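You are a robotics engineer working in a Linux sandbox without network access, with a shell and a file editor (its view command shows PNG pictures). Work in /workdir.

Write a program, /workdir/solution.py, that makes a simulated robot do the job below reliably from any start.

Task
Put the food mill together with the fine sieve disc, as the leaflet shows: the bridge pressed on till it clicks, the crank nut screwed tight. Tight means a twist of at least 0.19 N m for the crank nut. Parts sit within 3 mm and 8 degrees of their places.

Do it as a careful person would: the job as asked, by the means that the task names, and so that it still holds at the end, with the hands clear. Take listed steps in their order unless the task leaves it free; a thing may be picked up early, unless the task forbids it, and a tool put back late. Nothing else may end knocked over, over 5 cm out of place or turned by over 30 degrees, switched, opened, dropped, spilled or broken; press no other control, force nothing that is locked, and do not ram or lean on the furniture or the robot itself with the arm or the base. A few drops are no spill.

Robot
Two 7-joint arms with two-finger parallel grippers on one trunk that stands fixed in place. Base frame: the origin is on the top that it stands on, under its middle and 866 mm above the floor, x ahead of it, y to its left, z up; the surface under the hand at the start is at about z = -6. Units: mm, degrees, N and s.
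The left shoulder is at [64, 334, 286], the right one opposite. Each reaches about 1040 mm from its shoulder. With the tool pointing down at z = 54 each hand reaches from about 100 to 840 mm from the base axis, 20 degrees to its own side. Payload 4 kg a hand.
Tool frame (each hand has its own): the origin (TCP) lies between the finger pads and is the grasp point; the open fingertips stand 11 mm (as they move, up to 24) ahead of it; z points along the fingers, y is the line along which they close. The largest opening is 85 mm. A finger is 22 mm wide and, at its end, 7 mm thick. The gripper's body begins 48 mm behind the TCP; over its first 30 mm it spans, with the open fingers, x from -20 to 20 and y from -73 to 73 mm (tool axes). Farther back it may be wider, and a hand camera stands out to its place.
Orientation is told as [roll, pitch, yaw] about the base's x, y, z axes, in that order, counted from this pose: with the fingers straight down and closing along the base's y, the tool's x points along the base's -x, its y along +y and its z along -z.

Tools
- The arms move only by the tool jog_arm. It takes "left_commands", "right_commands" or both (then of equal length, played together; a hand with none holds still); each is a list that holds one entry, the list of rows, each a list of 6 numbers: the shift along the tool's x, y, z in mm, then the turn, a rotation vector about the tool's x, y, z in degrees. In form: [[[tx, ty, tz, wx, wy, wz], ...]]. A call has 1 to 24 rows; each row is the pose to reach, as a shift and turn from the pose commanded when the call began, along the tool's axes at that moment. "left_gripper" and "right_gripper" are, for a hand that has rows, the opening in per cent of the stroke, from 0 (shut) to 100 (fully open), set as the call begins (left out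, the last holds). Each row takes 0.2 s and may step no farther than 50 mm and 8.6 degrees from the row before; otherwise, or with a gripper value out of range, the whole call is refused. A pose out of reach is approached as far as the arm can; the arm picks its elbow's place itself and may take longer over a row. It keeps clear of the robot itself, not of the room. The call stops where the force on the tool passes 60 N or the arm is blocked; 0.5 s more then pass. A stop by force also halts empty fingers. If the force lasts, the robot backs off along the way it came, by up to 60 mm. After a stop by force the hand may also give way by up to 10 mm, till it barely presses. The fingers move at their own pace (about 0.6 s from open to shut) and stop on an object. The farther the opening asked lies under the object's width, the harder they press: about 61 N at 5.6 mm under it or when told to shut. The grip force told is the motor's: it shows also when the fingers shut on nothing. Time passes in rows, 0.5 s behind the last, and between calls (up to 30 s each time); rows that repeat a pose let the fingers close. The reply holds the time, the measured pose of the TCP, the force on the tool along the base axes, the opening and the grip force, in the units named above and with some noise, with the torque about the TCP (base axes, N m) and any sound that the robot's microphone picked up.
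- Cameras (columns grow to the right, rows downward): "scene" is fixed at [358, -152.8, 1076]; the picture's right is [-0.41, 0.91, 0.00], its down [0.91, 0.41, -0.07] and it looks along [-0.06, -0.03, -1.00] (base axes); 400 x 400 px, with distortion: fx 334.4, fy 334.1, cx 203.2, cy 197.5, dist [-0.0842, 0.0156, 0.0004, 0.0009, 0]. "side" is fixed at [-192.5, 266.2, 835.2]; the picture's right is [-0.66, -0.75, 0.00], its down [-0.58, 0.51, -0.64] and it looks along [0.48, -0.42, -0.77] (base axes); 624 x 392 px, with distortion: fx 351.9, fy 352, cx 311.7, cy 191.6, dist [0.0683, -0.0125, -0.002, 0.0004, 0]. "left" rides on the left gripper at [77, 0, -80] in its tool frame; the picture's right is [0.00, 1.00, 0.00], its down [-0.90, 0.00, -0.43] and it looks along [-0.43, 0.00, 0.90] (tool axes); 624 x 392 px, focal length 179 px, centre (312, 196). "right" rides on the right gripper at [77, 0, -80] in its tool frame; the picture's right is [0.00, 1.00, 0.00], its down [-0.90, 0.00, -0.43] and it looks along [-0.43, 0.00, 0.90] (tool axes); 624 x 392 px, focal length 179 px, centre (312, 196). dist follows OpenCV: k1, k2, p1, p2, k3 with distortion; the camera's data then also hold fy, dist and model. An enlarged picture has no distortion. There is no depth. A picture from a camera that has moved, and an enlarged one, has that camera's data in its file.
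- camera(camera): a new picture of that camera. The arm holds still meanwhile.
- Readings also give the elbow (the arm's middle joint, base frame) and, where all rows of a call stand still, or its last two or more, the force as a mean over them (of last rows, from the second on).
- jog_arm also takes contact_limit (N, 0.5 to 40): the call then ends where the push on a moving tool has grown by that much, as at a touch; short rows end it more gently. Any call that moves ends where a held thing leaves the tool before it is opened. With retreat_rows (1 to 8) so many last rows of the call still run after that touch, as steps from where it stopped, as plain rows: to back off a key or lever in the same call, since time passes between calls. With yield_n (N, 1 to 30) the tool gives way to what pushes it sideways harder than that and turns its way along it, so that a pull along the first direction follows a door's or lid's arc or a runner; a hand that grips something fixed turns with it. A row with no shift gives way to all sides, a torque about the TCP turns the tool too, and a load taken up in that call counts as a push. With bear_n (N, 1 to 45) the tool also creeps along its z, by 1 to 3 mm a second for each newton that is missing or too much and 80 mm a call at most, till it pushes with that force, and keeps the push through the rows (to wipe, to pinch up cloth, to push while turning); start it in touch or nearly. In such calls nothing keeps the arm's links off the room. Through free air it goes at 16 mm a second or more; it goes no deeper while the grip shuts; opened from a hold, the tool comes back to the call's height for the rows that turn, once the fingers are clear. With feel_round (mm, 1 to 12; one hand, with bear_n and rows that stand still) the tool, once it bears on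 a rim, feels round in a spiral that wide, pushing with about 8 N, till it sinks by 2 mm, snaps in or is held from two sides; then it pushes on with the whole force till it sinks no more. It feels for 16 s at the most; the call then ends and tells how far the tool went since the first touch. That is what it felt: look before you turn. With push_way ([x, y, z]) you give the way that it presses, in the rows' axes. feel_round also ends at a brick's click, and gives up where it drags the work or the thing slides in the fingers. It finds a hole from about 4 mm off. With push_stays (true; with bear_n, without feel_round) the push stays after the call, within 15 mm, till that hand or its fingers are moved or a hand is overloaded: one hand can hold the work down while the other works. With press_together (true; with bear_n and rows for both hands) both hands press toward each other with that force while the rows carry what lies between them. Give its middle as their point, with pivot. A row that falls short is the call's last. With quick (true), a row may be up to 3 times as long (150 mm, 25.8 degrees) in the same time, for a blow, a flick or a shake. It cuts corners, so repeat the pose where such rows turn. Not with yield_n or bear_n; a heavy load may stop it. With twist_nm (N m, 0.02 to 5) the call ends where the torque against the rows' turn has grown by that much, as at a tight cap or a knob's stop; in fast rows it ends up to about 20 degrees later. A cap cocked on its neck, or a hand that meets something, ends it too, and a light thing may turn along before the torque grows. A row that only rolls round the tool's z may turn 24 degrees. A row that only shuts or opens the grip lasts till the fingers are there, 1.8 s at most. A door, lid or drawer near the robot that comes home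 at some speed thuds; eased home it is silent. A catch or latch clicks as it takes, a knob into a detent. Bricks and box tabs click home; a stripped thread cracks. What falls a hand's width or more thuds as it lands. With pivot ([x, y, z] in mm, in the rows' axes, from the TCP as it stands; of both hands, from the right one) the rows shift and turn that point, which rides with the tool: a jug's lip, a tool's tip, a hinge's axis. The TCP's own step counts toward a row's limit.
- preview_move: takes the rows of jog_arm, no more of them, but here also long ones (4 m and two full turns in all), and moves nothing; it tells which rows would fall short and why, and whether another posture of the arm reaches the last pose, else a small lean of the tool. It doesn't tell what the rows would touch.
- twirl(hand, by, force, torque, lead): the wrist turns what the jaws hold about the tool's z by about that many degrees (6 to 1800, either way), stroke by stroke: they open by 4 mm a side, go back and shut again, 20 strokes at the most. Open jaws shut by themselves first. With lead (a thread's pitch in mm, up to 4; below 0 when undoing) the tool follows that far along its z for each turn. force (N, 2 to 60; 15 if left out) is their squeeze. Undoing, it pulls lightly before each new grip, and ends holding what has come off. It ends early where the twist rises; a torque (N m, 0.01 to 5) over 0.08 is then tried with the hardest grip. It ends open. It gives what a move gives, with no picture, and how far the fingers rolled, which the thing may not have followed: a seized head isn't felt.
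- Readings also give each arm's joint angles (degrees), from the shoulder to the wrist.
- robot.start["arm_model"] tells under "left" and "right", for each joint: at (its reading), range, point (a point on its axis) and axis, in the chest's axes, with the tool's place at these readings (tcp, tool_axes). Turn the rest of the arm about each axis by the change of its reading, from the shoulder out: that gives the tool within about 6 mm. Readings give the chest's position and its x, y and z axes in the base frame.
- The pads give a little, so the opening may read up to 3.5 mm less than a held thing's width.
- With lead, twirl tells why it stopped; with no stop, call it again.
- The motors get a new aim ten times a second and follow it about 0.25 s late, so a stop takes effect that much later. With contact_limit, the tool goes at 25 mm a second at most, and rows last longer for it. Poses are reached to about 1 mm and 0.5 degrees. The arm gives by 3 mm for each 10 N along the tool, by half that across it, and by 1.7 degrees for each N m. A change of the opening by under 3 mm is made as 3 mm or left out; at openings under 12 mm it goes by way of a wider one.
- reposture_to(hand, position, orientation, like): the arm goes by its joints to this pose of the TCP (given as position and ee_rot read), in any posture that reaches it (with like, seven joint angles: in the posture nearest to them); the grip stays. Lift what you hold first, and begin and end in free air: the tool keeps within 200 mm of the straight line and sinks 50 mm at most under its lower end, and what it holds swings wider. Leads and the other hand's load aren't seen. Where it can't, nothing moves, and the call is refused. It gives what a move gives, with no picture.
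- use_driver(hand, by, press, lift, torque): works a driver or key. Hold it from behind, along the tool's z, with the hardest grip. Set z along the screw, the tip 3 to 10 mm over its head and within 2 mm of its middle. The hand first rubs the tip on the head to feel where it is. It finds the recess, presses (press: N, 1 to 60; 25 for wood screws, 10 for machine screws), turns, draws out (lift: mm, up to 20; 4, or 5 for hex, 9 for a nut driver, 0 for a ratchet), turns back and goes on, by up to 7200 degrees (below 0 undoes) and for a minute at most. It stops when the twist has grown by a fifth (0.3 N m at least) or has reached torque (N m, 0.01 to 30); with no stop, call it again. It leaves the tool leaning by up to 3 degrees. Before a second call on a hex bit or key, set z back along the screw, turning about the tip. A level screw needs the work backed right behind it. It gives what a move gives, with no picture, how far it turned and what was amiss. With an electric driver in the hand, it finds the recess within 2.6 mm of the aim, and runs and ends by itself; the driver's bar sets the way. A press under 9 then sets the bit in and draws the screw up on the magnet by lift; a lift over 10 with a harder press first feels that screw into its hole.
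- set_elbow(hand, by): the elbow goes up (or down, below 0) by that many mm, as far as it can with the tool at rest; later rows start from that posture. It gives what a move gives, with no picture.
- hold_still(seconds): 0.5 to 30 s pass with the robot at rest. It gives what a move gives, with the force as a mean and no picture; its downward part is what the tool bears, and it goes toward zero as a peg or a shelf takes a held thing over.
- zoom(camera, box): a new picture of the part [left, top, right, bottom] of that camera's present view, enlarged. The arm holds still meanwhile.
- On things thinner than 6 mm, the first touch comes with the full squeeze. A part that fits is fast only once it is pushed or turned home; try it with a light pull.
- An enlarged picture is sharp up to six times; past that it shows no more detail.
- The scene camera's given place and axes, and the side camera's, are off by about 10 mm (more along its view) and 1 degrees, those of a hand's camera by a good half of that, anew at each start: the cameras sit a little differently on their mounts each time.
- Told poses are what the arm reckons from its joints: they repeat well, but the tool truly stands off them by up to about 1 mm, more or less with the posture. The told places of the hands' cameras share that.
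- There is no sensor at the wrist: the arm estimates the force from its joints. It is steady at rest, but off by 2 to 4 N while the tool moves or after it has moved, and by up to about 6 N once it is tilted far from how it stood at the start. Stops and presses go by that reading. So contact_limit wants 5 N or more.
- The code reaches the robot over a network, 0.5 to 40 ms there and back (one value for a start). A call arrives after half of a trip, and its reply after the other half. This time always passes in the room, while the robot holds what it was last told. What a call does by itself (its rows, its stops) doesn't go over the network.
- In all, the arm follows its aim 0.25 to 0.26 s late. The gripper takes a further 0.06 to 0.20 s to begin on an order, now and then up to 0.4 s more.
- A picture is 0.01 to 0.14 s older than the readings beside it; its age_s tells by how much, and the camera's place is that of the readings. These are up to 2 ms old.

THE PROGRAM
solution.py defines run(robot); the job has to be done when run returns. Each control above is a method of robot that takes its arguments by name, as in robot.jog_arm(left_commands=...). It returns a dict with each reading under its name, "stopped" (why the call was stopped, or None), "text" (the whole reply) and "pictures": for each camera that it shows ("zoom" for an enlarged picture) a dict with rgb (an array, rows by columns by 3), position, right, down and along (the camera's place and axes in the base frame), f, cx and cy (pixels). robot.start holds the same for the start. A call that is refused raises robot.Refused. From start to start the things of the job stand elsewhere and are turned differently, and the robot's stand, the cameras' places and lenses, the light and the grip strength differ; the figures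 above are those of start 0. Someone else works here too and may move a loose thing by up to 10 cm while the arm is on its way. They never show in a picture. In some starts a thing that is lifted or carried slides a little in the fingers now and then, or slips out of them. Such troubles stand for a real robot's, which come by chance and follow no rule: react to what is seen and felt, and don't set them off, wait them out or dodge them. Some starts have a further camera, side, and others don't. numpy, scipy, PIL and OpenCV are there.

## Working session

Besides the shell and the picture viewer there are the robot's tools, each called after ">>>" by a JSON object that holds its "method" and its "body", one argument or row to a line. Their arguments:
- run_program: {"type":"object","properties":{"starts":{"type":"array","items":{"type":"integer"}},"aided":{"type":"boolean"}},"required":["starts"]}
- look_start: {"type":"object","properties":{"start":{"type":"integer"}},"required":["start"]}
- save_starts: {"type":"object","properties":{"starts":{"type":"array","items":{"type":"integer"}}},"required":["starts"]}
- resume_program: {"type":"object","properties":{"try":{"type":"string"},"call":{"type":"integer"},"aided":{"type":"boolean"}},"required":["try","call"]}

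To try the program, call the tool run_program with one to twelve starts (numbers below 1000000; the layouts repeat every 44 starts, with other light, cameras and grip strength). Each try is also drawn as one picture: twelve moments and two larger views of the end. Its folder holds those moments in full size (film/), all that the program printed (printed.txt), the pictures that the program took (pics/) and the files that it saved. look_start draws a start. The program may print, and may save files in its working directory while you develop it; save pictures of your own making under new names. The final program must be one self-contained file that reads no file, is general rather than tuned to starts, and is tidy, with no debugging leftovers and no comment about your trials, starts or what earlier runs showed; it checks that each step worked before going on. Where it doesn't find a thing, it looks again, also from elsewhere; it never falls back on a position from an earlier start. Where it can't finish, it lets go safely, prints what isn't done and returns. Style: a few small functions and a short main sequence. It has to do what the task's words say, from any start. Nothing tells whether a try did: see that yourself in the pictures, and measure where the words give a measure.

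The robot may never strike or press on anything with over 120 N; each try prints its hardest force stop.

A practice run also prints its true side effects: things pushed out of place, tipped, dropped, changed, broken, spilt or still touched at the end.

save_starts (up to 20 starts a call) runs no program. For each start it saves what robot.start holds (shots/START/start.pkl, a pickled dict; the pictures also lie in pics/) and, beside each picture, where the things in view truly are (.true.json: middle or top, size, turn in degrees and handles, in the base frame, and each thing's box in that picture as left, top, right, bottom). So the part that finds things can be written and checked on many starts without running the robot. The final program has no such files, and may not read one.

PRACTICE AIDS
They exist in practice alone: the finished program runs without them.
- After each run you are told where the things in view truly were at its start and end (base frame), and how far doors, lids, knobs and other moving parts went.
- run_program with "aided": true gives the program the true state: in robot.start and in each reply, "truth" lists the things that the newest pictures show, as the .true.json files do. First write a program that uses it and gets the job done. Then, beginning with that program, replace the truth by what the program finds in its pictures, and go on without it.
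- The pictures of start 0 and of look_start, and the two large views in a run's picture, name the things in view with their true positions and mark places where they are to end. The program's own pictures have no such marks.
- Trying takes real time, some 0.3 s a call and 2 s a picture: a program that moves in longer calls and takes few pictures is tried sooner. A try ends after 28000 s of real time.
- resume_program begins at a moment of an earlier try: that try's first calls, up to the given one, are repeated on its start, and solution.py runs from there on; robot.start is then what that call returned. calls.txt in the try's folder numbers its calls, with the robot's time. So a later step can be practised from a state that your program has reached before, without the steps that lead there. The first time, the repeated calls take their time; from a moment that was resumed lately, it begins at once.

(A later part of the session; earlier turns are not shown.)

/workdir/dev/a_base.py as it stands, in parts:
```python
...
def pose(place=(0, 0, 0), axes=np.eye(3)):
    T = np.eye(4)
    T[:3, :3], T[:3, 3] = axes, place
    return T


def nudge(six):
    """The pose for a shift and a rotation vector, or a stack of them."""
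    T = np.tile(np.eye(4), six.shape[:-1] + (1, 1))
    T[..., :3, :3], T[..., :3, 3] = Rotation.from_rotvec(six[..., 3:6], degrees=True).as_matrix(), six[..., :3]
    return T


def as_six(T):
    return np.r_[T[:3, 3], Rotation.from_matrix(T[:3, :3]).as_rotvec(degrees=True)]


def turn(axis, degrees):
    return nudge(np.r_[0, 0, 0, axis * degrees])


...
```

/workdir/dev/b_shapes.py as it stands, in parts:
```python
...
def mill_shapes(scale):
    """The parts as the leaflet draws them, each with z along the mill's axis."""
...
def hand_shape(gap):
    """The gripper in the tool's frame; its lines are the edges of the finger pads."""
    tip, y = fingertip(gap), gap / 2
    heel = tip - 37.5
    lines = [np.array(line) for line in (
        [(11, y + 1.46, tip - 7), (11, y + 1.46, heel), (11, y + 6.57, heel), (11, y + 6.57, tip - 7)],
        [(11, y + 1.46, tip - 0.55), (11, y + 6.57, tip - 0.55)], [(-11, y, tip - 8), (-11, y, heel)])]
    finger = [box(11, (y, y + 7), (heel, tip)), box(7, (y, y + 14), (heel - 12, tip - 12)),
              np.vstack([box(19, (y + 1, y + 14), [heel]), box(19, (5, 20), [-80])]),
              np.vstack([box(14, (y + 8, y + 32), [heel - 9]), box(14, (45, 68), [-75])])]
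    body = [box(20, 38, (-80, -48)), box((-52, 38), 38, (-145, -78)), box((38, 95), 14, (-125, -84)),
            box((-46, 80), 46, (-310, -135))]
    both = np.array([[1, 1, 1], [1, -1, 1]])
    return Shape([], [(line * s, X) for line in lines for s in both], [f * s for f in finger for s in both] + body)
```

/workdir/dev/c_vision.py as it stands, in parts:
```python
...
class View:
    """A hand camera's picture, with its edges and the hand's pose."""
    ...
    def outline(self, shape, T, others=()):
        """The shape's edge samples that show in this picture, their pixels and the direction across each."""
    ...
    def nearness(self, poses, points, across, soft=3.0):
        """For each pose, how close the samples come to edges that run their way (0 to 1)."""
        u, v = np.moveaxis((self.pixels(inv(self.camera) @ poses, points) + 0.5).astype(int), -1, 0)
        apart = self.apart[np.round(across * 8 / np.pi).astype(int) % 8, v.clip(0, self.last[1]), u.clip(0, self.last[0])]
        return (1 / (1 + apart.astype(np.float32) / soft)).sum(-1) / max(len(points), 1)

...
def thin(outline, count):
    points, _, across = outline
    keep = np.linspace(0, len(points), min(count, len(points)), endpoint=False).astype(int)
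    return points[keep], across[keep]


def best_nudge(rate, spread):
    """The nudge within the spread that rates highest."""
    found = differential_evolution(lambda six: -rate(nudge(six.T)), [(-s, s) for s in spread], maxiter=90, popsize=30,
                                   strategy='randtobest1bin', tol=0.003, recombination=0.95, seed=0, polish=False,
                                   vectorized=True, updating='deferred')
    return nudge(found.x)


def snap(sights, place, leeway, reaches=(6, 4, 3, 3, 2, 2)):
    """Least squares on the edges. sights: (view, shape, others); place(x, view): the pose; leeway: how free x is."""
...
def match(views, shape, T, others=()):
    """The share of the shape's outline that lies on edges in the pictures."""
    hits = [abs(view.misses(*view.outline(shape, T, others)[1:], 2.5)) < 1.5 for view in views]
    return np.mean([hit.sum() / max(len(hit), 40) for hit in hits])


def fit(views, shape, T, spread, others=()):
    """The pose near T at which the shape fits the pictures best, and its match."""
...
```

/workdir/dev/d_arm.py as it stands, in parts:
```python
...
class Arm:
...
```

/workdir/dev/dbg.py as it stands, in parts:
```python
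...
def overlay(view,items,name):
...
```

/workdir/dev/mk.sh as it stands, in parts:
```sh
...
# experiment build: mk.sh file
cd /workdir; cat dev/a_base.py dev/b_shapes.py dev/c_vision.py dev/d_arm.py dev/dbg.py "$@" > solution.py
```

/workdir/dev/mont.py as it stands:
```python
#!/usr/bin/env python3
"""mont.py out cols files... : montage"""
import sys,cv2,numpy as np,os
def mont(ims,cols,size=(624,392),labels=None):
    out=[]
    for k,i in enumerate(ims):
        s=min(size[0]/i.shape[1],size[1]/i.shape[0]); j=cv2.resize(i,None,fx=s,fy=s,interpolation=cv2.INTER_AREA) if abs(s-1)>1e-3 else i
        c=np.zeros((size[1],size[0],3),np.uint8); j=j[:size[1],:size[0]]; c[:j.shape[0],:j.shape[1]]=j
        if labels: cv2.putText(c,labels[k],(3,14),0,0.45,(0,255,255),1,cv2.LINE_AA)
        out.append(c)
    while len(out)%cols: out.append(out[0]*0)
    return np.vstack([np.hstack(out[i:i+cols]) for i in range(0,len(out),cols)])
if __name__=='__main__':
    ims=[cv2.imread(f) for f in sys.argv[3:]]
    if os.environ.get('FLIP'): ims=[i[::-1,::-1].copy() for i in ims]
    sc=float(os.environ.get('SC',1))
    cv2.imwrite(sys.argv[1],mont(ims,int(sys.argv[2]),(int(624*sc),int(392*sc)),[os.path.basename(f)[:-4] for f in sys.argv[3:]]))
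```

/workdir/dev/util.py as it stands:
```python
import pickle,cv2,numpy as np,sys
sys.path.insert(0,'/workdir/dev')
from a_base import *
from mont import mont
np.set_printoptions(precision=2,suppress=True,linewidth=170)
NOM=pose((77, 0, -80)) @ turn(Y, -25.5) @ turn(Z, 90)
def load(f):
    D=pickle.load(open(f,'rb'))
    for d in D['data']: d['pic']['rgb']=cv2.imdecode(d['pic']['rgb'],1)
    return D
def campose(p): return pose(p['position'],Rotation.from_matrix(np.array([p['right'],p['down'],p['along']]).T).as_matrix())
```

```bash
cd /workdir && sed -n 1,200p dev/geo.py | cut -c1-260 | grep -n -i -E "fing|tip|pad|def |G *=" ; python3 - <<'E'
import pickle,numpy as np,sys
sys.path.insert(0,'dev')
from util import *
st=pickle.load(open('data/geostate.pkl','rb'))
G,T,S=st if isinstance(st,tuple) else (st['G'],st['T'],st['S'])
print({k:round(v,2) for k,v in G.items()})
for k in T:
    if k[1] in('left','right'): print(k,as_six(inv(NOM)@T[k]),T[k][:3,3]-NOM[:3,3])
print(S)
E
```

```text
4:def ring(r,z,x=0,y=0,n=36,span=(0,360)):
6:def lathe(prof,x=0,n=36): return np.vstack([ring(r,z,x,0,n)[:-1] for r,z in prof])
7:def box(xs,ys,zs): return np.array([(x,y,z) for x in xs for y in ys for z in zs],float)
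8:def rect(xs,ys,z): return np.array([(xs[i],ys[j],z) for i,j in ((0,0),(0,1),(1,1),(1,0),(0,0))],float)
11:    def __init__(s,solids,lines=(),hide=(),sp=1.5):
27:    def at(s,V,k=slice(None)): return V[s.a[k]]*(1-s.t[k])+V[s.b[k]]*s.t[k]
28:    def vis(s,eye):
37:def edges(rgb):
38:    img=cv2.GaussianBlur(rgb.astype('f4'),(0,0),1.1)
42:    th=np.arctan2(2*c,a-b)/2;mag=np.sqrt((a+b+np.hypot(2*c,a-b))/2)
50:    def __init__(s,d,told):
53:    def pix(s,C): return C[...,:2]/C[...,2:]*s.f+s.c
54:    def match(s,uv,n,w):
65: f_y0=1.0,f_y1=7.35,f_len=37.5,f_yb=-0.3,f_tip=-1.0,f_L=57.49,f_y=5.7,f_x=11)
67:def model(name,g,gap=0):
68:    g=NS(g)
77:    if name=='paddle':
84:    if name=='finger':
85:        tip=11+np.sqrt(g.f_L**2-(gap/2-g.f_y)**2)-np.sqrt(g.f_L**2-(42.5-g.f_y)**2);L=[];b=tip-g.f_len;x=g.f_x
88:            L+=[np.array([(x,y0,tip-7),(x,y0,b),(x,y1,b),(x,y1,tip-7)]),np.array([(x,y0,tip+g.f_tip),(x,y1,tip+g.f_tip)]),np.array([(-x,yb,tip-8),(-x,yb,b)])]
90:def verts(m): return np.vstack(list(m[0])+[l for l,n in m[1]])
92:PART={'paddletop':'paddle','ear':'pan'}
93:def scl(s): return np.diag([s,s,s,1.])
95:    def __init__(p,starts):
102:        if os.path.exists('data/geostate.pkl'): p.G,p.T,p.S=pickle.load(open('data/geostate.pkl','rb'));p.G={**G0,**p.G}
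103:    def save(p): pickle.dump((p.G,p.T,p.S),open('data/geostate.pkl','wb'))
104:    def M(p,v,dm=np.zeros(6),dp=np.zeros(6),ds=0,dv=np.zeros(6)):
106:        if v.part=='finger': return inv(m)
108:    def samples(p,v,cache):
109:        key=(v.part,v.d['gap'] if v.part=='finger' else 0)
113:    def step(p,w,parts,free=(),mounts=True,scale=True,starts=None,perview=True):
115:        def col(key,n=1,sig=None):
119:            if v.part not in parts or (v.part!='finger' and (v.s,v.part) not in p.T) or (starts and v.s not in starts): continue
126:            if v.part!='finger':
147:    def draw(p,sel,out,cols=3,size=(624,392),showedges=False):
156:    def show(p,pre): print({k:round(float(v),2) for k,v in p.G.items() if k[0] in pre})
158:def chamfer(v):
166:def nudges(x):
168:def rate(v,M,P,n):
172:def hunt(p,views,spread):
176:    r=differential_evolution(lambda x:-sum(rate(v,M@nudges(x.T),P,n) for v,M,P,n in J)/len(J),[(-s,s) for s in spread],vectorized=True,updating='deferred',popsize=30,maxiter=120,polish=False,tol=0.002,seed=1,strategy='randtobest1bin',recombination=0.95)
{'b_w': np.float64(12.43), 'b_t': np.float64(5.15), 'b_p0': np.float64(28.84), 'b_p1': np.float64(67.42), 'b_pt': np.float64(6.81), 'b_pw': np.float64(12.64), 'b_rc': np.float64(7.86), 'b_re': np.float64(3.57), 'b_xe': np.float64(90.45), 'c_h': np.float64(11.47), 'c_ht': np.float64(10.75), 'c_sq': np.float64(3.7), 'c_aw': np.float64(8.46), 'c_a0': np.float64(5.76), 'c_a1': np.float64(7.39), 'c_len': np.float64(73.03), 'c_kx': np.float64(61.58), 'c_nr': np.float64(5.11), 'c_nz': np.float64(16.0), 'c_kr': np.float64(10.58), 'c_k0': np.float64(18.97), 'c_k1': np.float64(38.79), 'c_tr': np.float64(6.38), 'c_tz': np.float64(43.08), 'n_r': np.float64(13.26), 'n_z0': np.float64(3.39), 'n_z1': np.float64(12.06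), 'n_fr': np.float64(12.13), 'n_h': 13.3, 'n_br': np.float64(4.75), 'n_hr': np.float64(3.17), 'd_r': np.float64(51.17), 'd_t': np.float64(3.95), 'd_hr': np.float64(10.55), 'd_hz': np.float64(16.42), 'd_pr': np.float64(2.79), 'd_p1': np.float64(29.22), 'd_tr': np.float64(1.41), 'd_tz': np.float64(31.74), 'p_hr': np.float64(11.54), 'p_hz': 17, 'p_sr': np.float64(7.18), 'p_s1': np.float64(59.2), 'p_s2r': np.float64(5.57), 'p_s2': np.float64(63.24), 'p_sq': np.float64(3.39), 'p_q1': np.float64(73.29), 'p_o0': np.float64(-9.1), 'p_o1': np.float64(-7.26), 'p_o2': np.float64(-3.97), 'p_o3': np.float64(0.17), 'p_o4': np.float64(5.03), 'p_o5': np.float64(10.64), 'p_o6': np.float64(17.1), 'p_sq2': np.float64(3.29), 'p_q2': np.float64(73.2), 'p_tr': np.float64(2.94), 'p_t1': np.float64(81.49), 'p_ttr': np.float64(1.92), 'p_tz': np.float64(82.45), 'p_R': np.float64(47.17), 'p_a0': np.float64(-0.1), 'p_a1': np.float64(210.22), 'p_zo0': np.float64(-12.81), 'p_zo1': np.float64(14.19), 'p_zi0': np.float64(-9.07), 'p_zi1': np.float64(17.13), 'm_ro': np.float64(79.82), 'm_ri': np.float64(76.8), 'm_ew': np.float64(11.39), 'm_ex': np.float64(99.63), 'm_et': np.float64(3.78), 'm_px': np.float64(90.4), 'm_pr': np.float64(2.87), 'm_p1': np.float64(8.76), 'm_ptr': np.float64(1.44), 'm_ptz': np.float64(11.56), 'm_lr': np.float64(45.0), 'm_lz2': np.float64(-69.23), 'm_lz': np.float64(-69.23), 'm_wr': np.float64(51.86), 'm_wz': np.float64(-57.73), 'm_h0': np.float64(94.2), 'm_h1': np.float64(142.86), 'm_h2': np.float64(163.82), 'm_hr0': np.float64(7.54), 'm_hr1': np.float64(9.85), 'm_hr2': np.float64(8.84), 'm_hz': np.float64(-9.54), 'm_br': 55, 'm_bz': -66, 'f_y0': np.float64(1.46), 'f_y1': np.float64(6.57), 'f_len': 37.5, 'f_yb': np.float64(0.01), 'f_tip': np.float64(-0.53), 'f_L': np.float64(57.83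), 'f_y': np.float64(5.66), 'f_x': 11}
(34, 'left') [ 0.93  1.74  9.08  0.37  0.03 -0.63] [-5.48  0.93  7.45]
(34, 'right') [-0.96 -2.8  10.93 -0.49 -0.43 -0.05] [-2.17 -0.96 11.07]
(13, 'left') [-3.46 -1.56 -5.    0.7   0.24  0.18] [ 3.56 -3.46 -3.84]
(13, 'right') [-1.98  1.58  0.74 -0.31  0.21  0.3 ] [-1.75 -1.98 -0.01]
(7, 'left') [ 2.25 -4.42 -1.46  0.28  0.09 -0.52] [4.62 2.25 0.59]
(7, 'right') [ 1.7  -1.14  6.15 -0.16 -0.49  0.32] [-1.62  1.7   6.04]
(39, 'left') [-0.45  0.32  1.77 -0.17 -0.49 -0.45] [-1.05 -0.45  1.46]
(39, 'right') [-1.88  2.56 -1.19 -0.64  0.12 -0.47] [-1.8  -1.88 -2.18]
{34: np.float64(0.9946707879080893), 13: np.float64(1.0380113223010285), 7: np.float64(0.9827670788440366), 39: np.float64(0.9937934344444309)}
```

```bash
cd /workdir && ls runs/009_start23/pics | head -40 | tr '\n' ' '; cat runs/009_start23/pics/$(ls runs/009_start23/pics | grep zoom.json | head -1); cat > dev/off.py <<'E'
"""offline harness"""
import sys,json,glob,os,pickle
sys.path.insert(0,'/workdir/dev')
from mont import mont
for _f in ('a_base','b_shapes','c_vision','d_arm','dbg'): exec(open(f'/workdir/dev/{_f}.py').read())
class FakeRobot:
    def __init__(s,st): s.start=pickle.load(open(f'/workdir/shots/{st}/start.pkl','rb'))
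def pic(f):
    j=json.load(open(f[:-4]+'.json')); j['rgb']=cv2.imread(f)[...,::-1].copy(); return j
def true(st):
    d={}
    for f in glob.glob(f'/workdir/shots/{st}/pics/*.true.json'):
        for t in json.load(open(f)): d[t['name']]=t
    return d
E
```

```text
000_left.json 000_left.png 000_right.json 000_right.png 000_scene.json 000_scene.png 000_side.json 000_side.png 008_zoom.json 008_zoom.png 010_zoom.json 010_zoom.png 012_zoom.json 012_zoom.png 016_zoom.json 016_zoom.png 019_zoom.json 019_zoom.png 023_zoom.json 023_zoom.png 028_zoom.json 028_zoom.png 030_zoom.json 030_zoom.png 033_zoom.json 033_zoom.png 037_zoom.json 037_zoom.png 041_zoom.json 041_zoom.png 044_zoom.json 044_zoom.png 048_zoom.json 048_zoom.png 053_zoom.json 053_zoom.png 064_zoom.json 064_zoom.png 069_zoom.json 069_zoom.png {"position": [366.7, -500.3, 409.4], "right": [0.4961, -0.8683, 0.0038], "down": [-0.7834, -0.4457, 0.4333], "along": [-0.3746, -0.218, -0.9012], "f": 600.9, "cx": 307.0, "cy": -3.4, "age_s": 0.037}
```

```bash
cd /workdir && cat > tmp/o1.py <<'E'
exec(open('/workdir/dev/off.py').read())
rb=FakeRobot(23);ims=[]
print(true(23)['food mill pan'])
s=195/208;S=mill_shapes(s)
for side,fi,pi in (('right',(8,10,12),(16,19,23)),('left',(28,30,33),(37,41,44))):
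    A=Arm(rb,side);fv=[]
    for k,g in zip(fi,(10,50,85)):
        A.gap=g;fv.append(View(A,pic('runs/009_start23/pics/%03d_zoom.png'%k)))
    pv=[View(A,pic('runs/009_start23/pics/%03d_zoom.png'%k)) for k in pi]
    sm=[(v,*thin(v.outline(hand_shape(v.gap),v.tool),110)) for v in fv]
    N=best_nudge(lambda N:sum(v.nearness(v.tool@N,*x) for v,*x in sm),[16]*3+[2]*3);print('DE',as_six(N))
    A.mount=inv(N)@A.mount
    x=snap([(v,hand_shape(v.gap),()) for v in fv],lambda x,v:v.tool@nudge(x),[5,5,5,1,1,1]);A.mount=inv(nudge(x))@A.mount
    print('fing',x,as_six(A.mount@inv(A.told_mount)))
    T,m=fit(pv,S['pan'],pose((423.5,140.5,85))@turn(Z,-98.6),[8,8,8,.5,.5,3]);print(T[:3,3],m)
    ims+=[overlay(v,[(hand_shape(v.gap),v.tool,())],None) for v in fv]+[overlay(v,[(S['pan'],T,())],None) for v in pv]
cv2.imwrite('tmp/a.png',mont(ims,3))
E
python3 tmp/o1.py
```

```text
Traceback (most recent call last):
  File "/workdir/tmp/o1.py", line 3, in <module>
    print(true(23)['food mill pan'])
          ~~~~^^^^
  File "<string>", line 13, in true
TypeError: string indices must be integers, not 'str'
```

View /workdir/tmp/a.png

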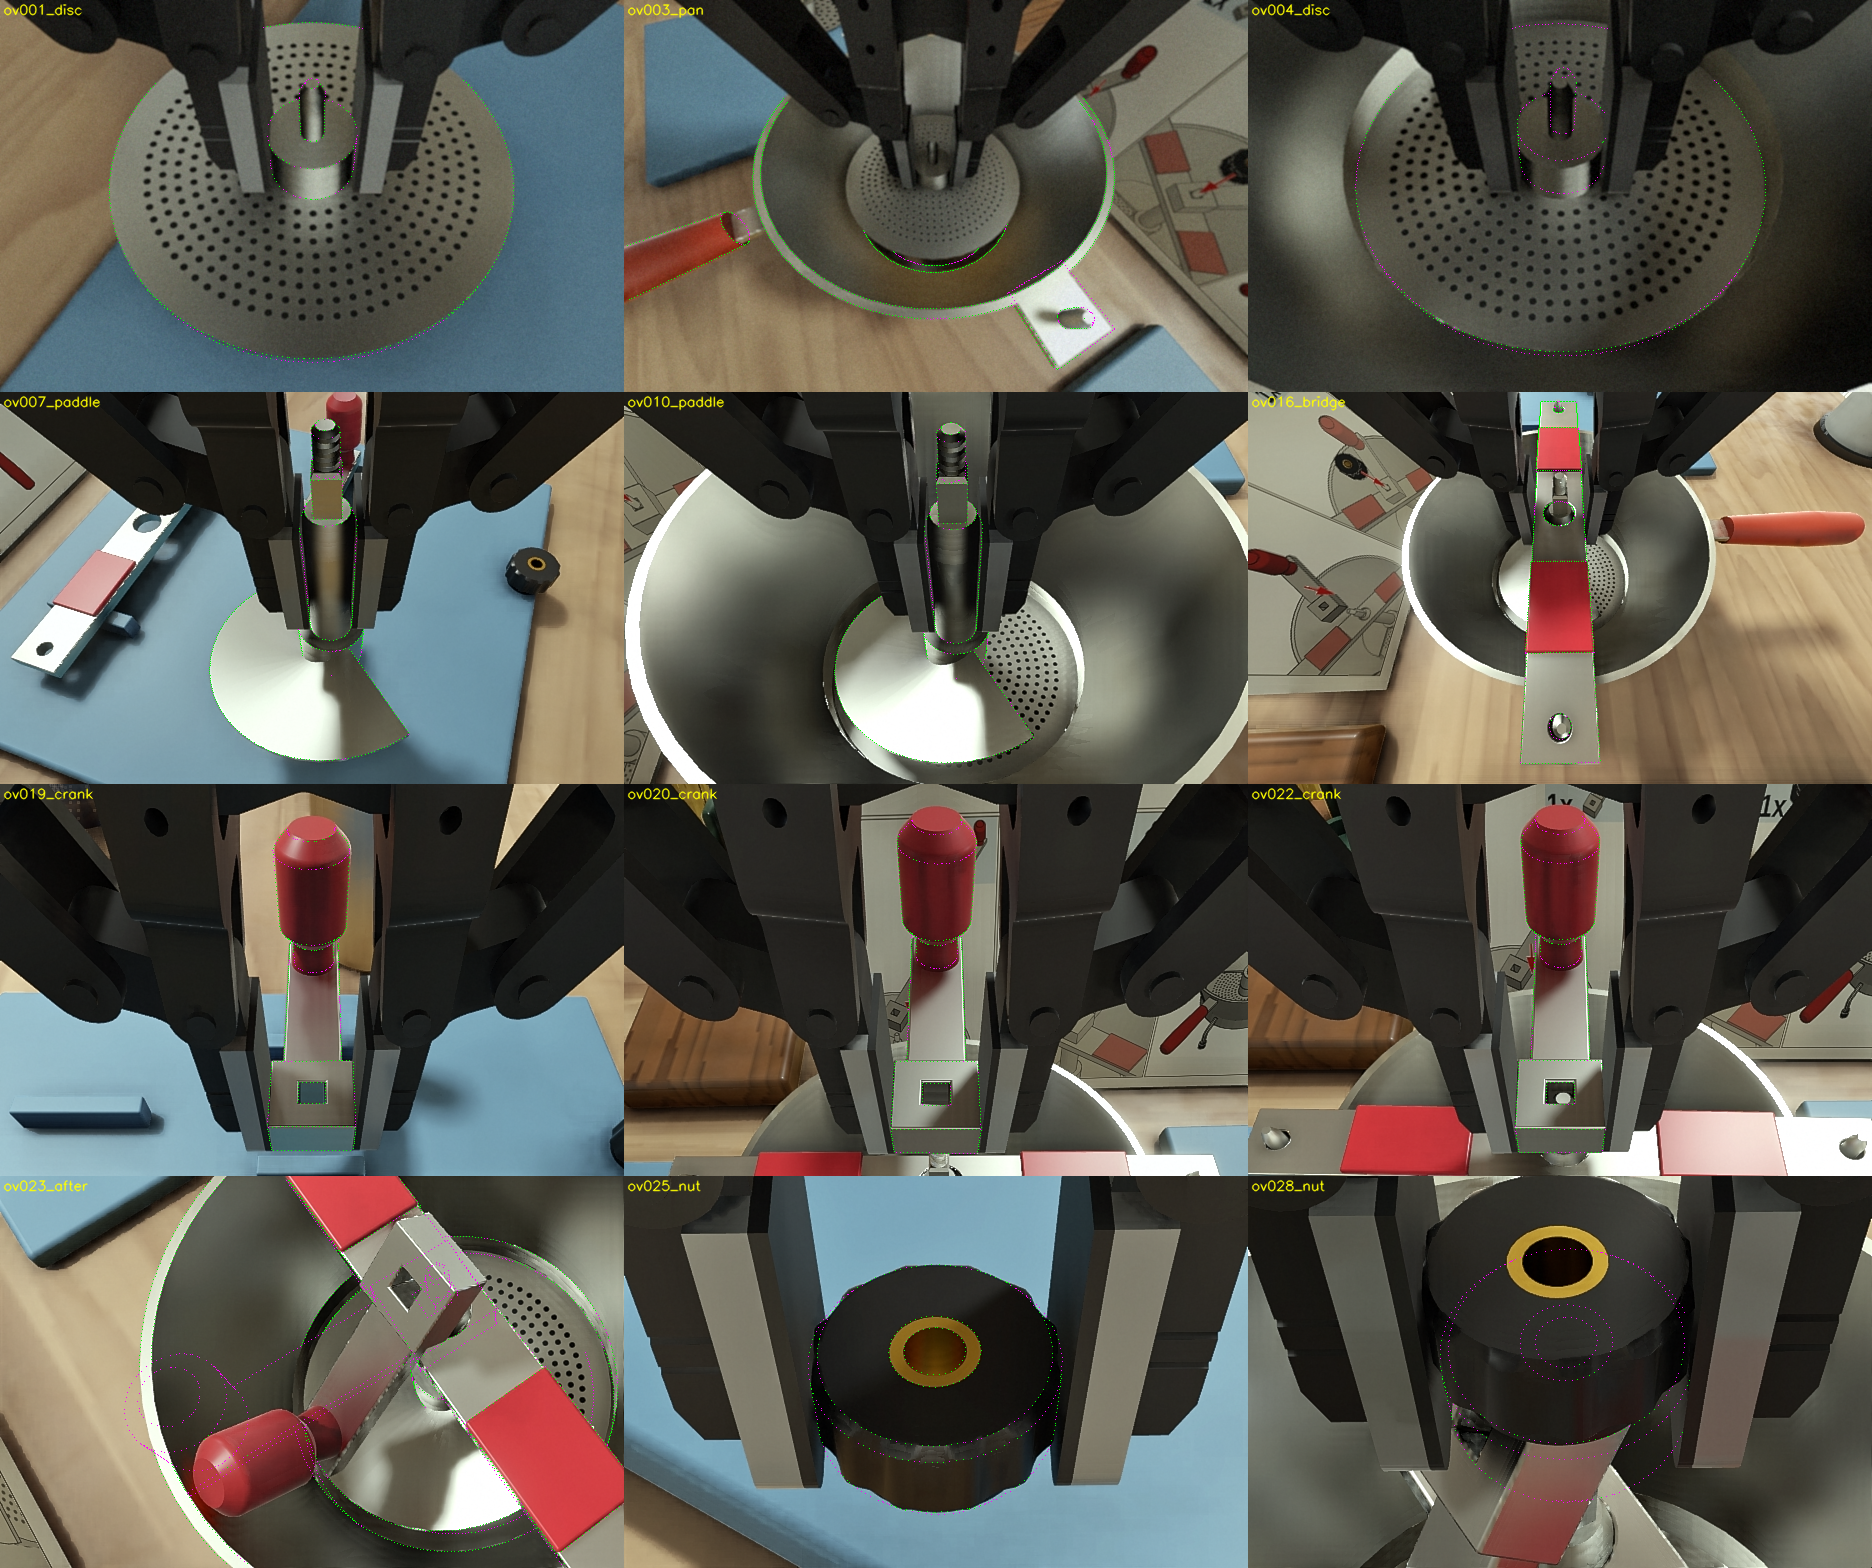

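```bash
cd /workdir && sed -i "s/for t in json.load(open(f)): d/j=json.load(open(f))\n        for t in j.get('things',j.get('truth')): d/" dev/off.py && python3 tmp/o1.py
```

```text
{'name': 'food mill pan', 'centre': [382.0, 147.0, 44.0], 'size': [195.0, 240.0, 105.0], 'yaw': -99.0, 'tilt': 0, 'foot_top_z': [-8.0, 97.0], 'box': [245, 65, 336, 190]}
DE [ 2.84  1.1  -8.99 -0.01  0.69 -0.7 ]
fing [-0.01 -0.01 -0.18 -0.06  0.03 -0.06] [-2.92 -1.13  9.14  0.07 -0.72  0.75]
[424.96 139.82  82.25] 0.8556981647989147
DE [-4.4   4.44  4.41 -0.34 -0.43  0.02]
fing [ 0.02  0.02 -1.55  0.05  0.09  0.13] [ 4.34 -4.45 -2.9   0.29  0.33 -0.16]
[423.72 140.48  82.74] 0.7751122301638107
```

View /workdir/tmp/a.png

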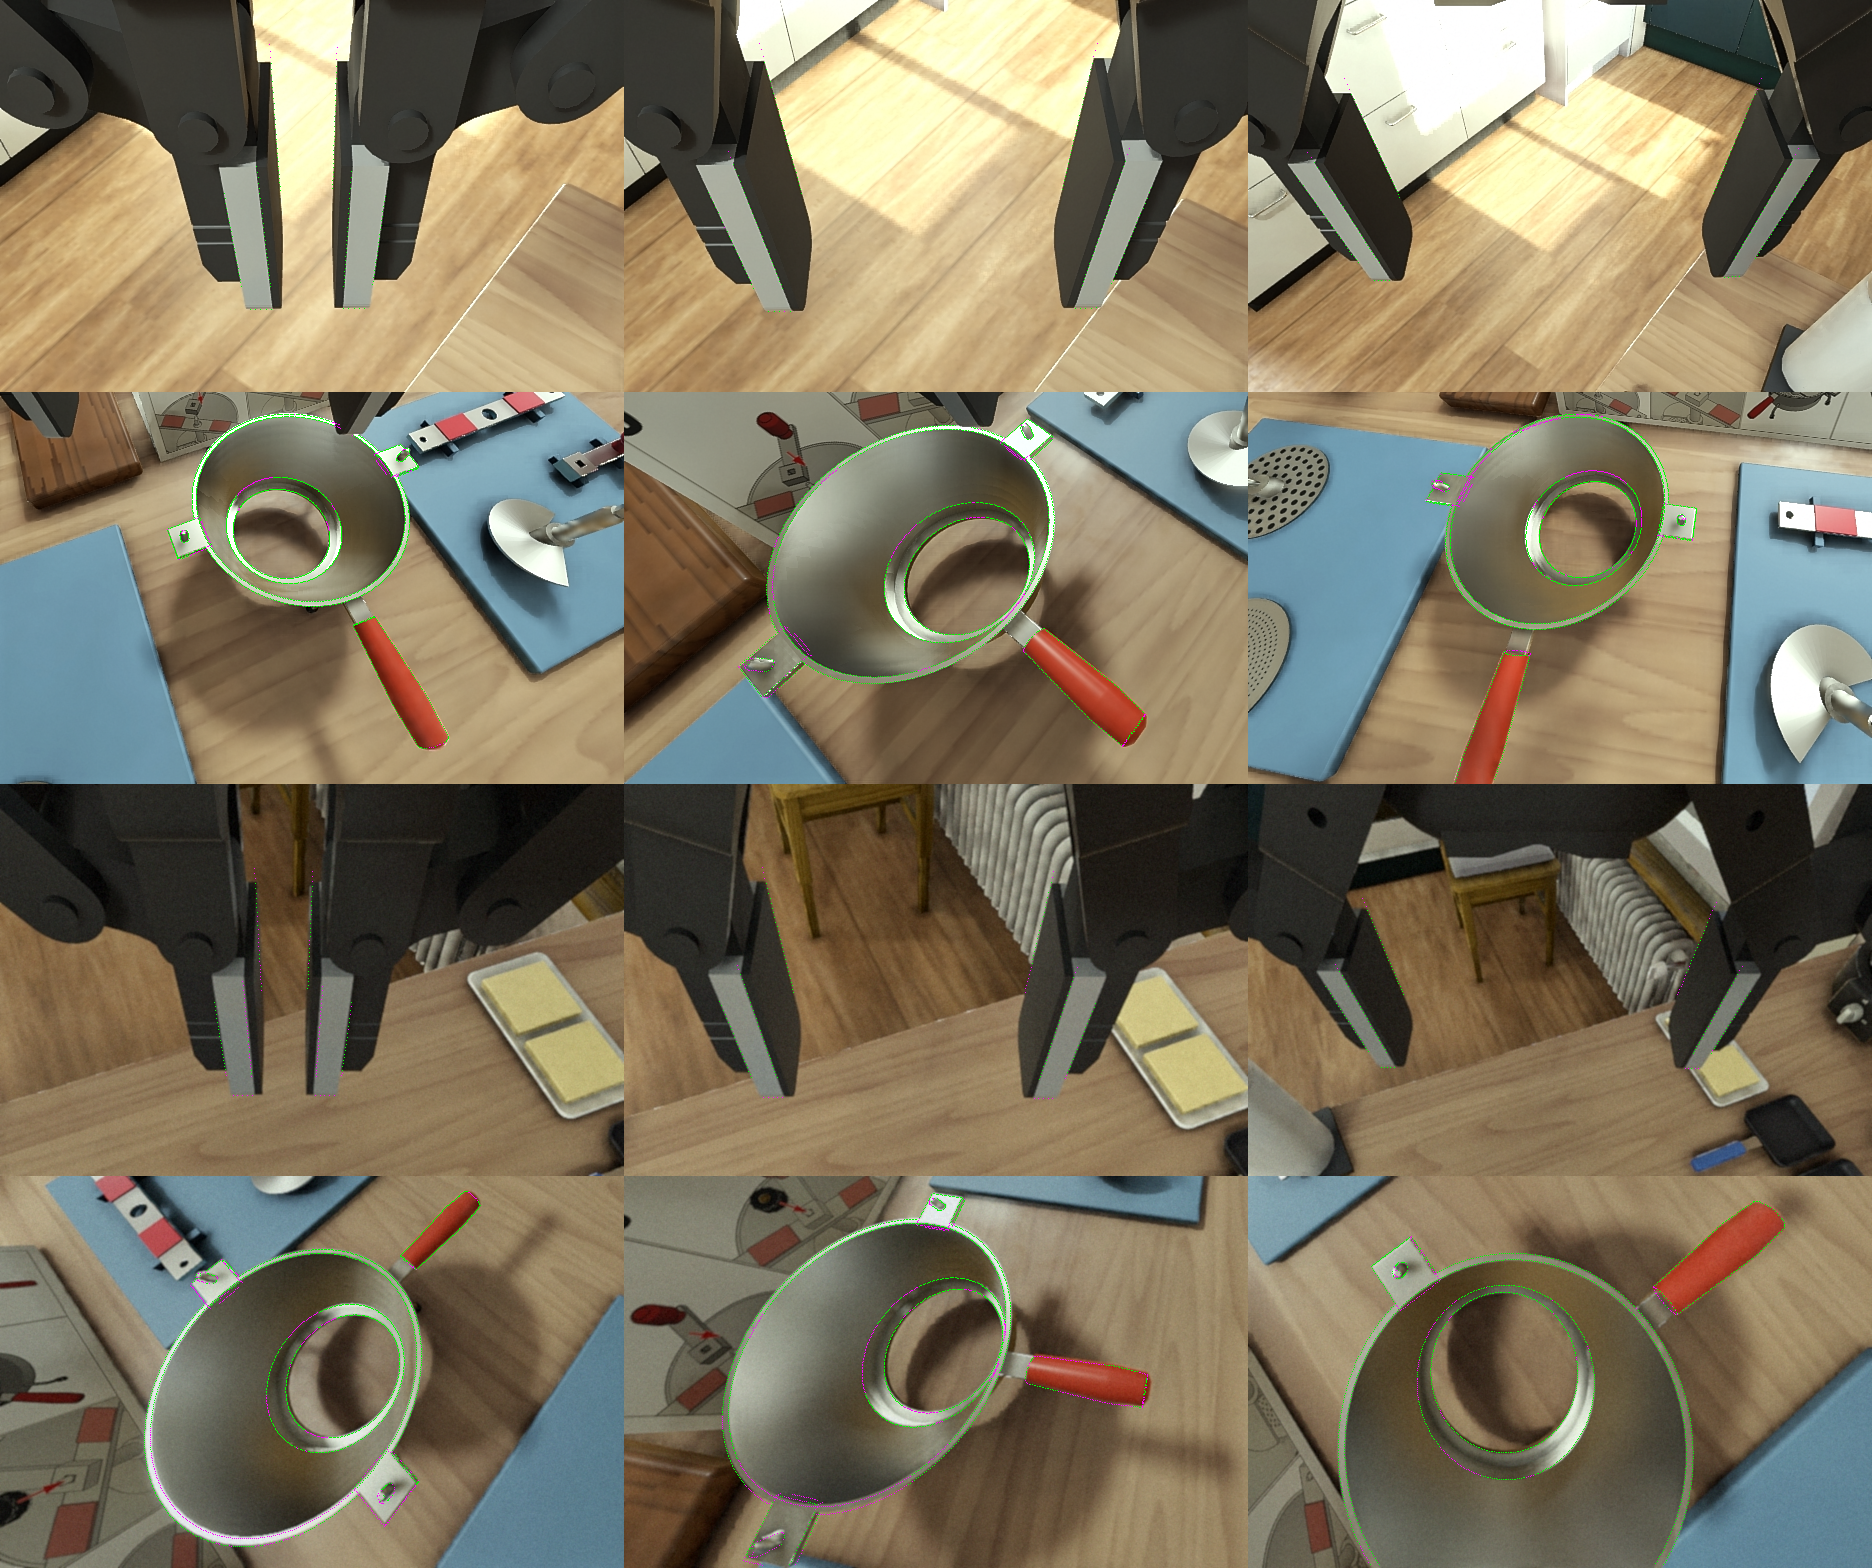

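```bash
cd /workdir && python3 - <<'E'
s=open('dev/b_shapes.py').read()
old=s[s.index("    lines = [np.array(line) for line in ("):s.index("    finger = [box")]
new='''    lines = [np.array(line) for line in (
        [(11, y + 1.46, heel + 1), (11, y + 1.46, tip - 7)], [(11, y + 6.57, heel + 1), (11, y + 6.57, tip - 7)],
        [(11, y + 0.5, tip - 0.55), (11, y + 6.57, tip - 0.55)], [(-11, y, tip - 8), (-11, y, heel), (-11, y + 2, heel)])]
'''
s=s.replace(old,new).replace("for s in both] + body)","for s in both] + body,\n                 spacing=0.5)")
open('dev/b_shapes.py','w').write(s)
E
cat > tmp/o1.py <<'E'
exec(open('/workdir/dev/off.py').read())
from util import load,NOM
G,TT,SS=pickle.load(open('data/geostate.pkl','rb'))
ims=[]
def cal(A,fv,pv,st):
    t=true(st)['food mill pan'];s0=t['size'][0]/208;P=pose(t['centre'])@turn(Z,t['yaw'])@pose(np.array((0,44.7,44.1))*s0)
    s=0.96;S=mill_shapes(s)
    sm=[(v,*thin(v.outline(hand_shape(v.gap),v.tool),150)) for v in fv]
    N=best_nudge(lambda N:sum(v.nearness(v.tool@N,*x) for v,*x in sm),[16]*3+[2]*3)
    A.mount=inv(N)@A.mount;m0=A.mount
    T,m=fit(pv,S['pan'],P,[8,8,8,.01,.01,3])
    x=snap([(v,hand_shape(v.gap),()) for v in fv]+[(v,S['pan'],()) for v in pv],lambda x,v:v.tool@nudge(x[:6])@(np.eye(4) if v in fv else inv(v.tool)@T@nudge(x[6:12])@np.diag([1+x[12]/100]*3+[1])),[5,5,5,1,1,1,5,5,5,.03,.03,2,3],(12,12,8,8,6,6,4,4,3,3,2,2))
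    A.mount=inv(nudge(x[:6]))@A.mount;T=T@nudge(x[6:12]);s*=1+x[12]/100;S=mill_shapes(s)
    print(st,A.side,len(fv),len(pv),'x',x[:6],'mount',A.mount[:3,3]-NOM[:3,3],as_six(inv(NOM)@A.mount)[3:],'pan err',as_six(inv(P)@T),round((s-s0)*208,1),round(match(pv,S['pan'],T),2),np.array([match([v],hand_shape(v.gap),v.tool) for v in fv]))
    if (st,A.side) in TT: print('      ref',TT[st,A.side][:3,3]-NOM[:3,3],as_six(inv(NOM)@TT[st,A.side])[3:])
    ims.extend(overlay(v,[(hand_shape(v.gap),v.tool,())],None) for v in fv[:1])
rb=FakeRobot(23)
for side,fi,pi in (('right',(8,10,12),(16,19,23)),('left',(28,30,33),(37,41,44))):
    A=Arm(rb,side);fv=[]
    for k,g in zip(fi,(10,50,85)):
        A.gap=g;fv.append(View(A,pic('runs/009_start23/pics/%03d_zoom.png'%k)))
    pv=[View(A,pic('runs/009_start23/pics/%03d_zoom.png'%k)) for k in pi]
    cal(A,fv,pv,23)
for st in (34,13,7,39):
    D=load(f'data/geo{st}.pkl');rb=FakeRobot(st)
    for side in ('right','left'):
        A=Arm(rb,side);V={}
        for d in D['data']:
            if d['side']==side and d['tag'] in('finger','pan'): A.gap=d['gap'];V.setdefault(d['tag'],[]).append(View(A,d['pic']))
        if 'pan' in V: cal(A,V['finger'],V['pan'],st)
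cv2.imwrite('tmp/a.png',mont(ims,3))
E
python3 tmp/o1.py
```

```text
23 right 3 3 x [-0.06  0.    0.05  0.05 -0.31 -0.05] mount [-2.27 -0.93  9.58] [-0.41 -0.29  0.7 ] pan err [-0.13  0.82 -2.58 -0.    0.01  0.22] -0.3 0.85 [0.95 0.92 0.93]
23 left 3 3 x [ 0.09  0.04 -1.36  0.23  0.21  0.27] mount [ 3.47 -1.62 -1.59] [ 0.48  0.03 -0.41] pan err [-0.37  0.28 -2.23  0.    0.    0.4 ] -0.5 0.87 [0.51 0.81 0.83]
34 right 3 3 x [ 0.04  0.   -0.09  0.08  0.19  0.05] mount [-2.45 -1.08 12.89] [-0.23 -0.36 -0.05] pan err [-0.89  0.64 -2.76  0.01 -0.01  0.02] 0.3 0.84 [0.93 0.91 0.96]
      ref [-2.17 -0.96 11.07] [-0.49 -0.43 -0.05]
34 left 3 3 x [ 0.04  0.   -0.24 -0.01  0.23 -0.07] mount [-5.72  1.18  9.97] [ 0.6  -0.09 -0.57] pan err [ 0.41  0.28 -2.62  0.    0.   -0.25] -0.6 0.83 [0.86 0.9  0.92]
      ref [-5.48  0.93  7.45] [ 0.37  0.03 -0.63]
13 right 3 3 x [-0.03  0.01  1.34  0.1  -0.5  -0.  ] mount [-1.52 -2.07  1.61] [-0.5   0.26  0.3 ] pan err [-0.05 -0.11  0.04 -0.    0.01  0.06] -1.7 0.82 [0.88 0.9  0.95]
      ref [-1.75 -1.98 -0.01] [-0.31  0.21  0.3 ]
13 left 3 3 x [-0.02 -0.    0.02 -0.11 -0.12 -0.1 ] mount [ 3.26 -3.36 -1.19] [0.91 0.18 0.16] pan err [ 0.09  0.95 -2.57  0.01  0.   -0.01] -0.6 0.83 [0.89 0.93 0.94]
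      ref [ 3.56 -3.46 -3.84] [0.7  0.24 0.18]
7 right 3 3 x [ 0.07 -0.06  0.03 -0.01 -0.19 -0.14] mount [-1.38  1.24  9.5 ] [-0.39 -0.32  0.2 ] pan err [-0.98 -1.38 -1.96 -0.01 -0.01  0.66] -2.0 0.86 [0.9  0.91 0.92]
      ref [-1.62  1.7   6.04] [-0.16 -0.49  0.32]
7 left 3 3 x [ 0.02 -0.01 -0.2   0.03  0.17 -0.02] mount [4.11 2.4  2.67] [ 0.68 -0.02 -0.59] pan err [ 0.21  0.9  -2.92  0.01 -0.    0.38] -0.4 0.86 [0.88 0.94 0.94]
      ref [4.62 2.25 0.59] [ 0.28  0.09 -0.52]
39 right 3 3 x [ 0.05  0.01 -0.35  0.09  0.23 -0.01] mount [-1.93 -2.1   0.45] [-0.53  0.25 -0.45] pan err [ 0.1   0.82 -2.46  0.01  0.01 -0.42] -0.5 0.88 [0.94 0.94 0.95]
      ref [-1.8  -1.88 -2.18] [-0.64  0.12 -0.47]
39 left 3 3 x [ 0.06  0.   -0.09  0.14  0.27  0.08] mount [-1.09 -0.79  4.31] [-0.17 -0.35 -0.56] pan err [ 0.69  2.01 -0.97  0.01 -0.   -0.45] -2.4 0.79 [0.88 0.9  0.87]
      ref [-1.05 -0.45  1.46] [-0.17 -0.49 -0.45]
```

```bash
cd /workdir && cat > tmp/o2.py <<'E'
exec(open('/workdir/dev/off.py').read())
from util import load,NOM
G,TT,SS=pickle.load(open('data/geostate.pkl','rb'))
ims=[]
for st,side in ((34,'right'),(39,'right'),(13,'left')):
    D=load(f'data/geo{st}.pkl');rb=FakeRobot(st);A=Arm(rb,side);A.mount=TT[st,side]
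    print(true(st)['food mill pan']['foot_top_z'],TT[st,'pan'][:3,3],SS[st]*200/208*100.3, true(st)['mill bridge']['foot_top_z'],TT[st,'bridge'][:3,3],true(st)['mill crank']['foot_top_z'],TT[st,'crank'][:3,3])
    for d in D['data']:
        if d['side']==side and d['tag']=='finger':
            A.gap=d['gap'];v=View(A,d['pic']);_,s,_=v.outline(hand_shape(v.gap),v.tool);s=s[s[:,0]<v.middle[0]]
            k=5;im=cv2.resize(v.rgb[...,::-1],None,fx=k,fy=k,interpolation=cv2.INTER_CUBIC);im=(255*(im/255.)**0.6).astype('u1')
            for q in (s+.5)*k-.5: cv2.circle(im,(int(q[0]),int(q[1])),2,(0,255,0),-1)
            c=((s.min(0)+s.max(0))/2*k).astype(int);h=int((s.max(0)-s.min(0))[1]*k*.62)
            ims.append(im[max(c[1]-h,0):c[1]+h,max(c[0]-h,0):c[0]+h][::-1,::-1].copy())
cv2.imwrite('tmp/a.png',mont(ims,3,(560,560)))
E
python3 tmp/o2.py
```

```text
[-3.0, 104.0] [396.84  55.85  92.81] 95.92834617998207 [20.0, 28.0] [ 448.47 -217.14   19.85] [18.0, 61.0] [ 358.   -253.39   17.79]
[-3.0, 104.0] [255.25  88.69  93.08] 95.84373218728501 [20.0, 28.0] [ 367.47 -197.87   20.4 ] [18.0, 61.0] [ 272.02 -216.51   18.29]
[-2.0, 110.0] [380.12 157.03  98.42] 100.10820733345496 [21.0, 29.0] [ 408.67 -114.02   21.37] [19.0, 64.0] [ 319.27 -139.98   19.01]
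```

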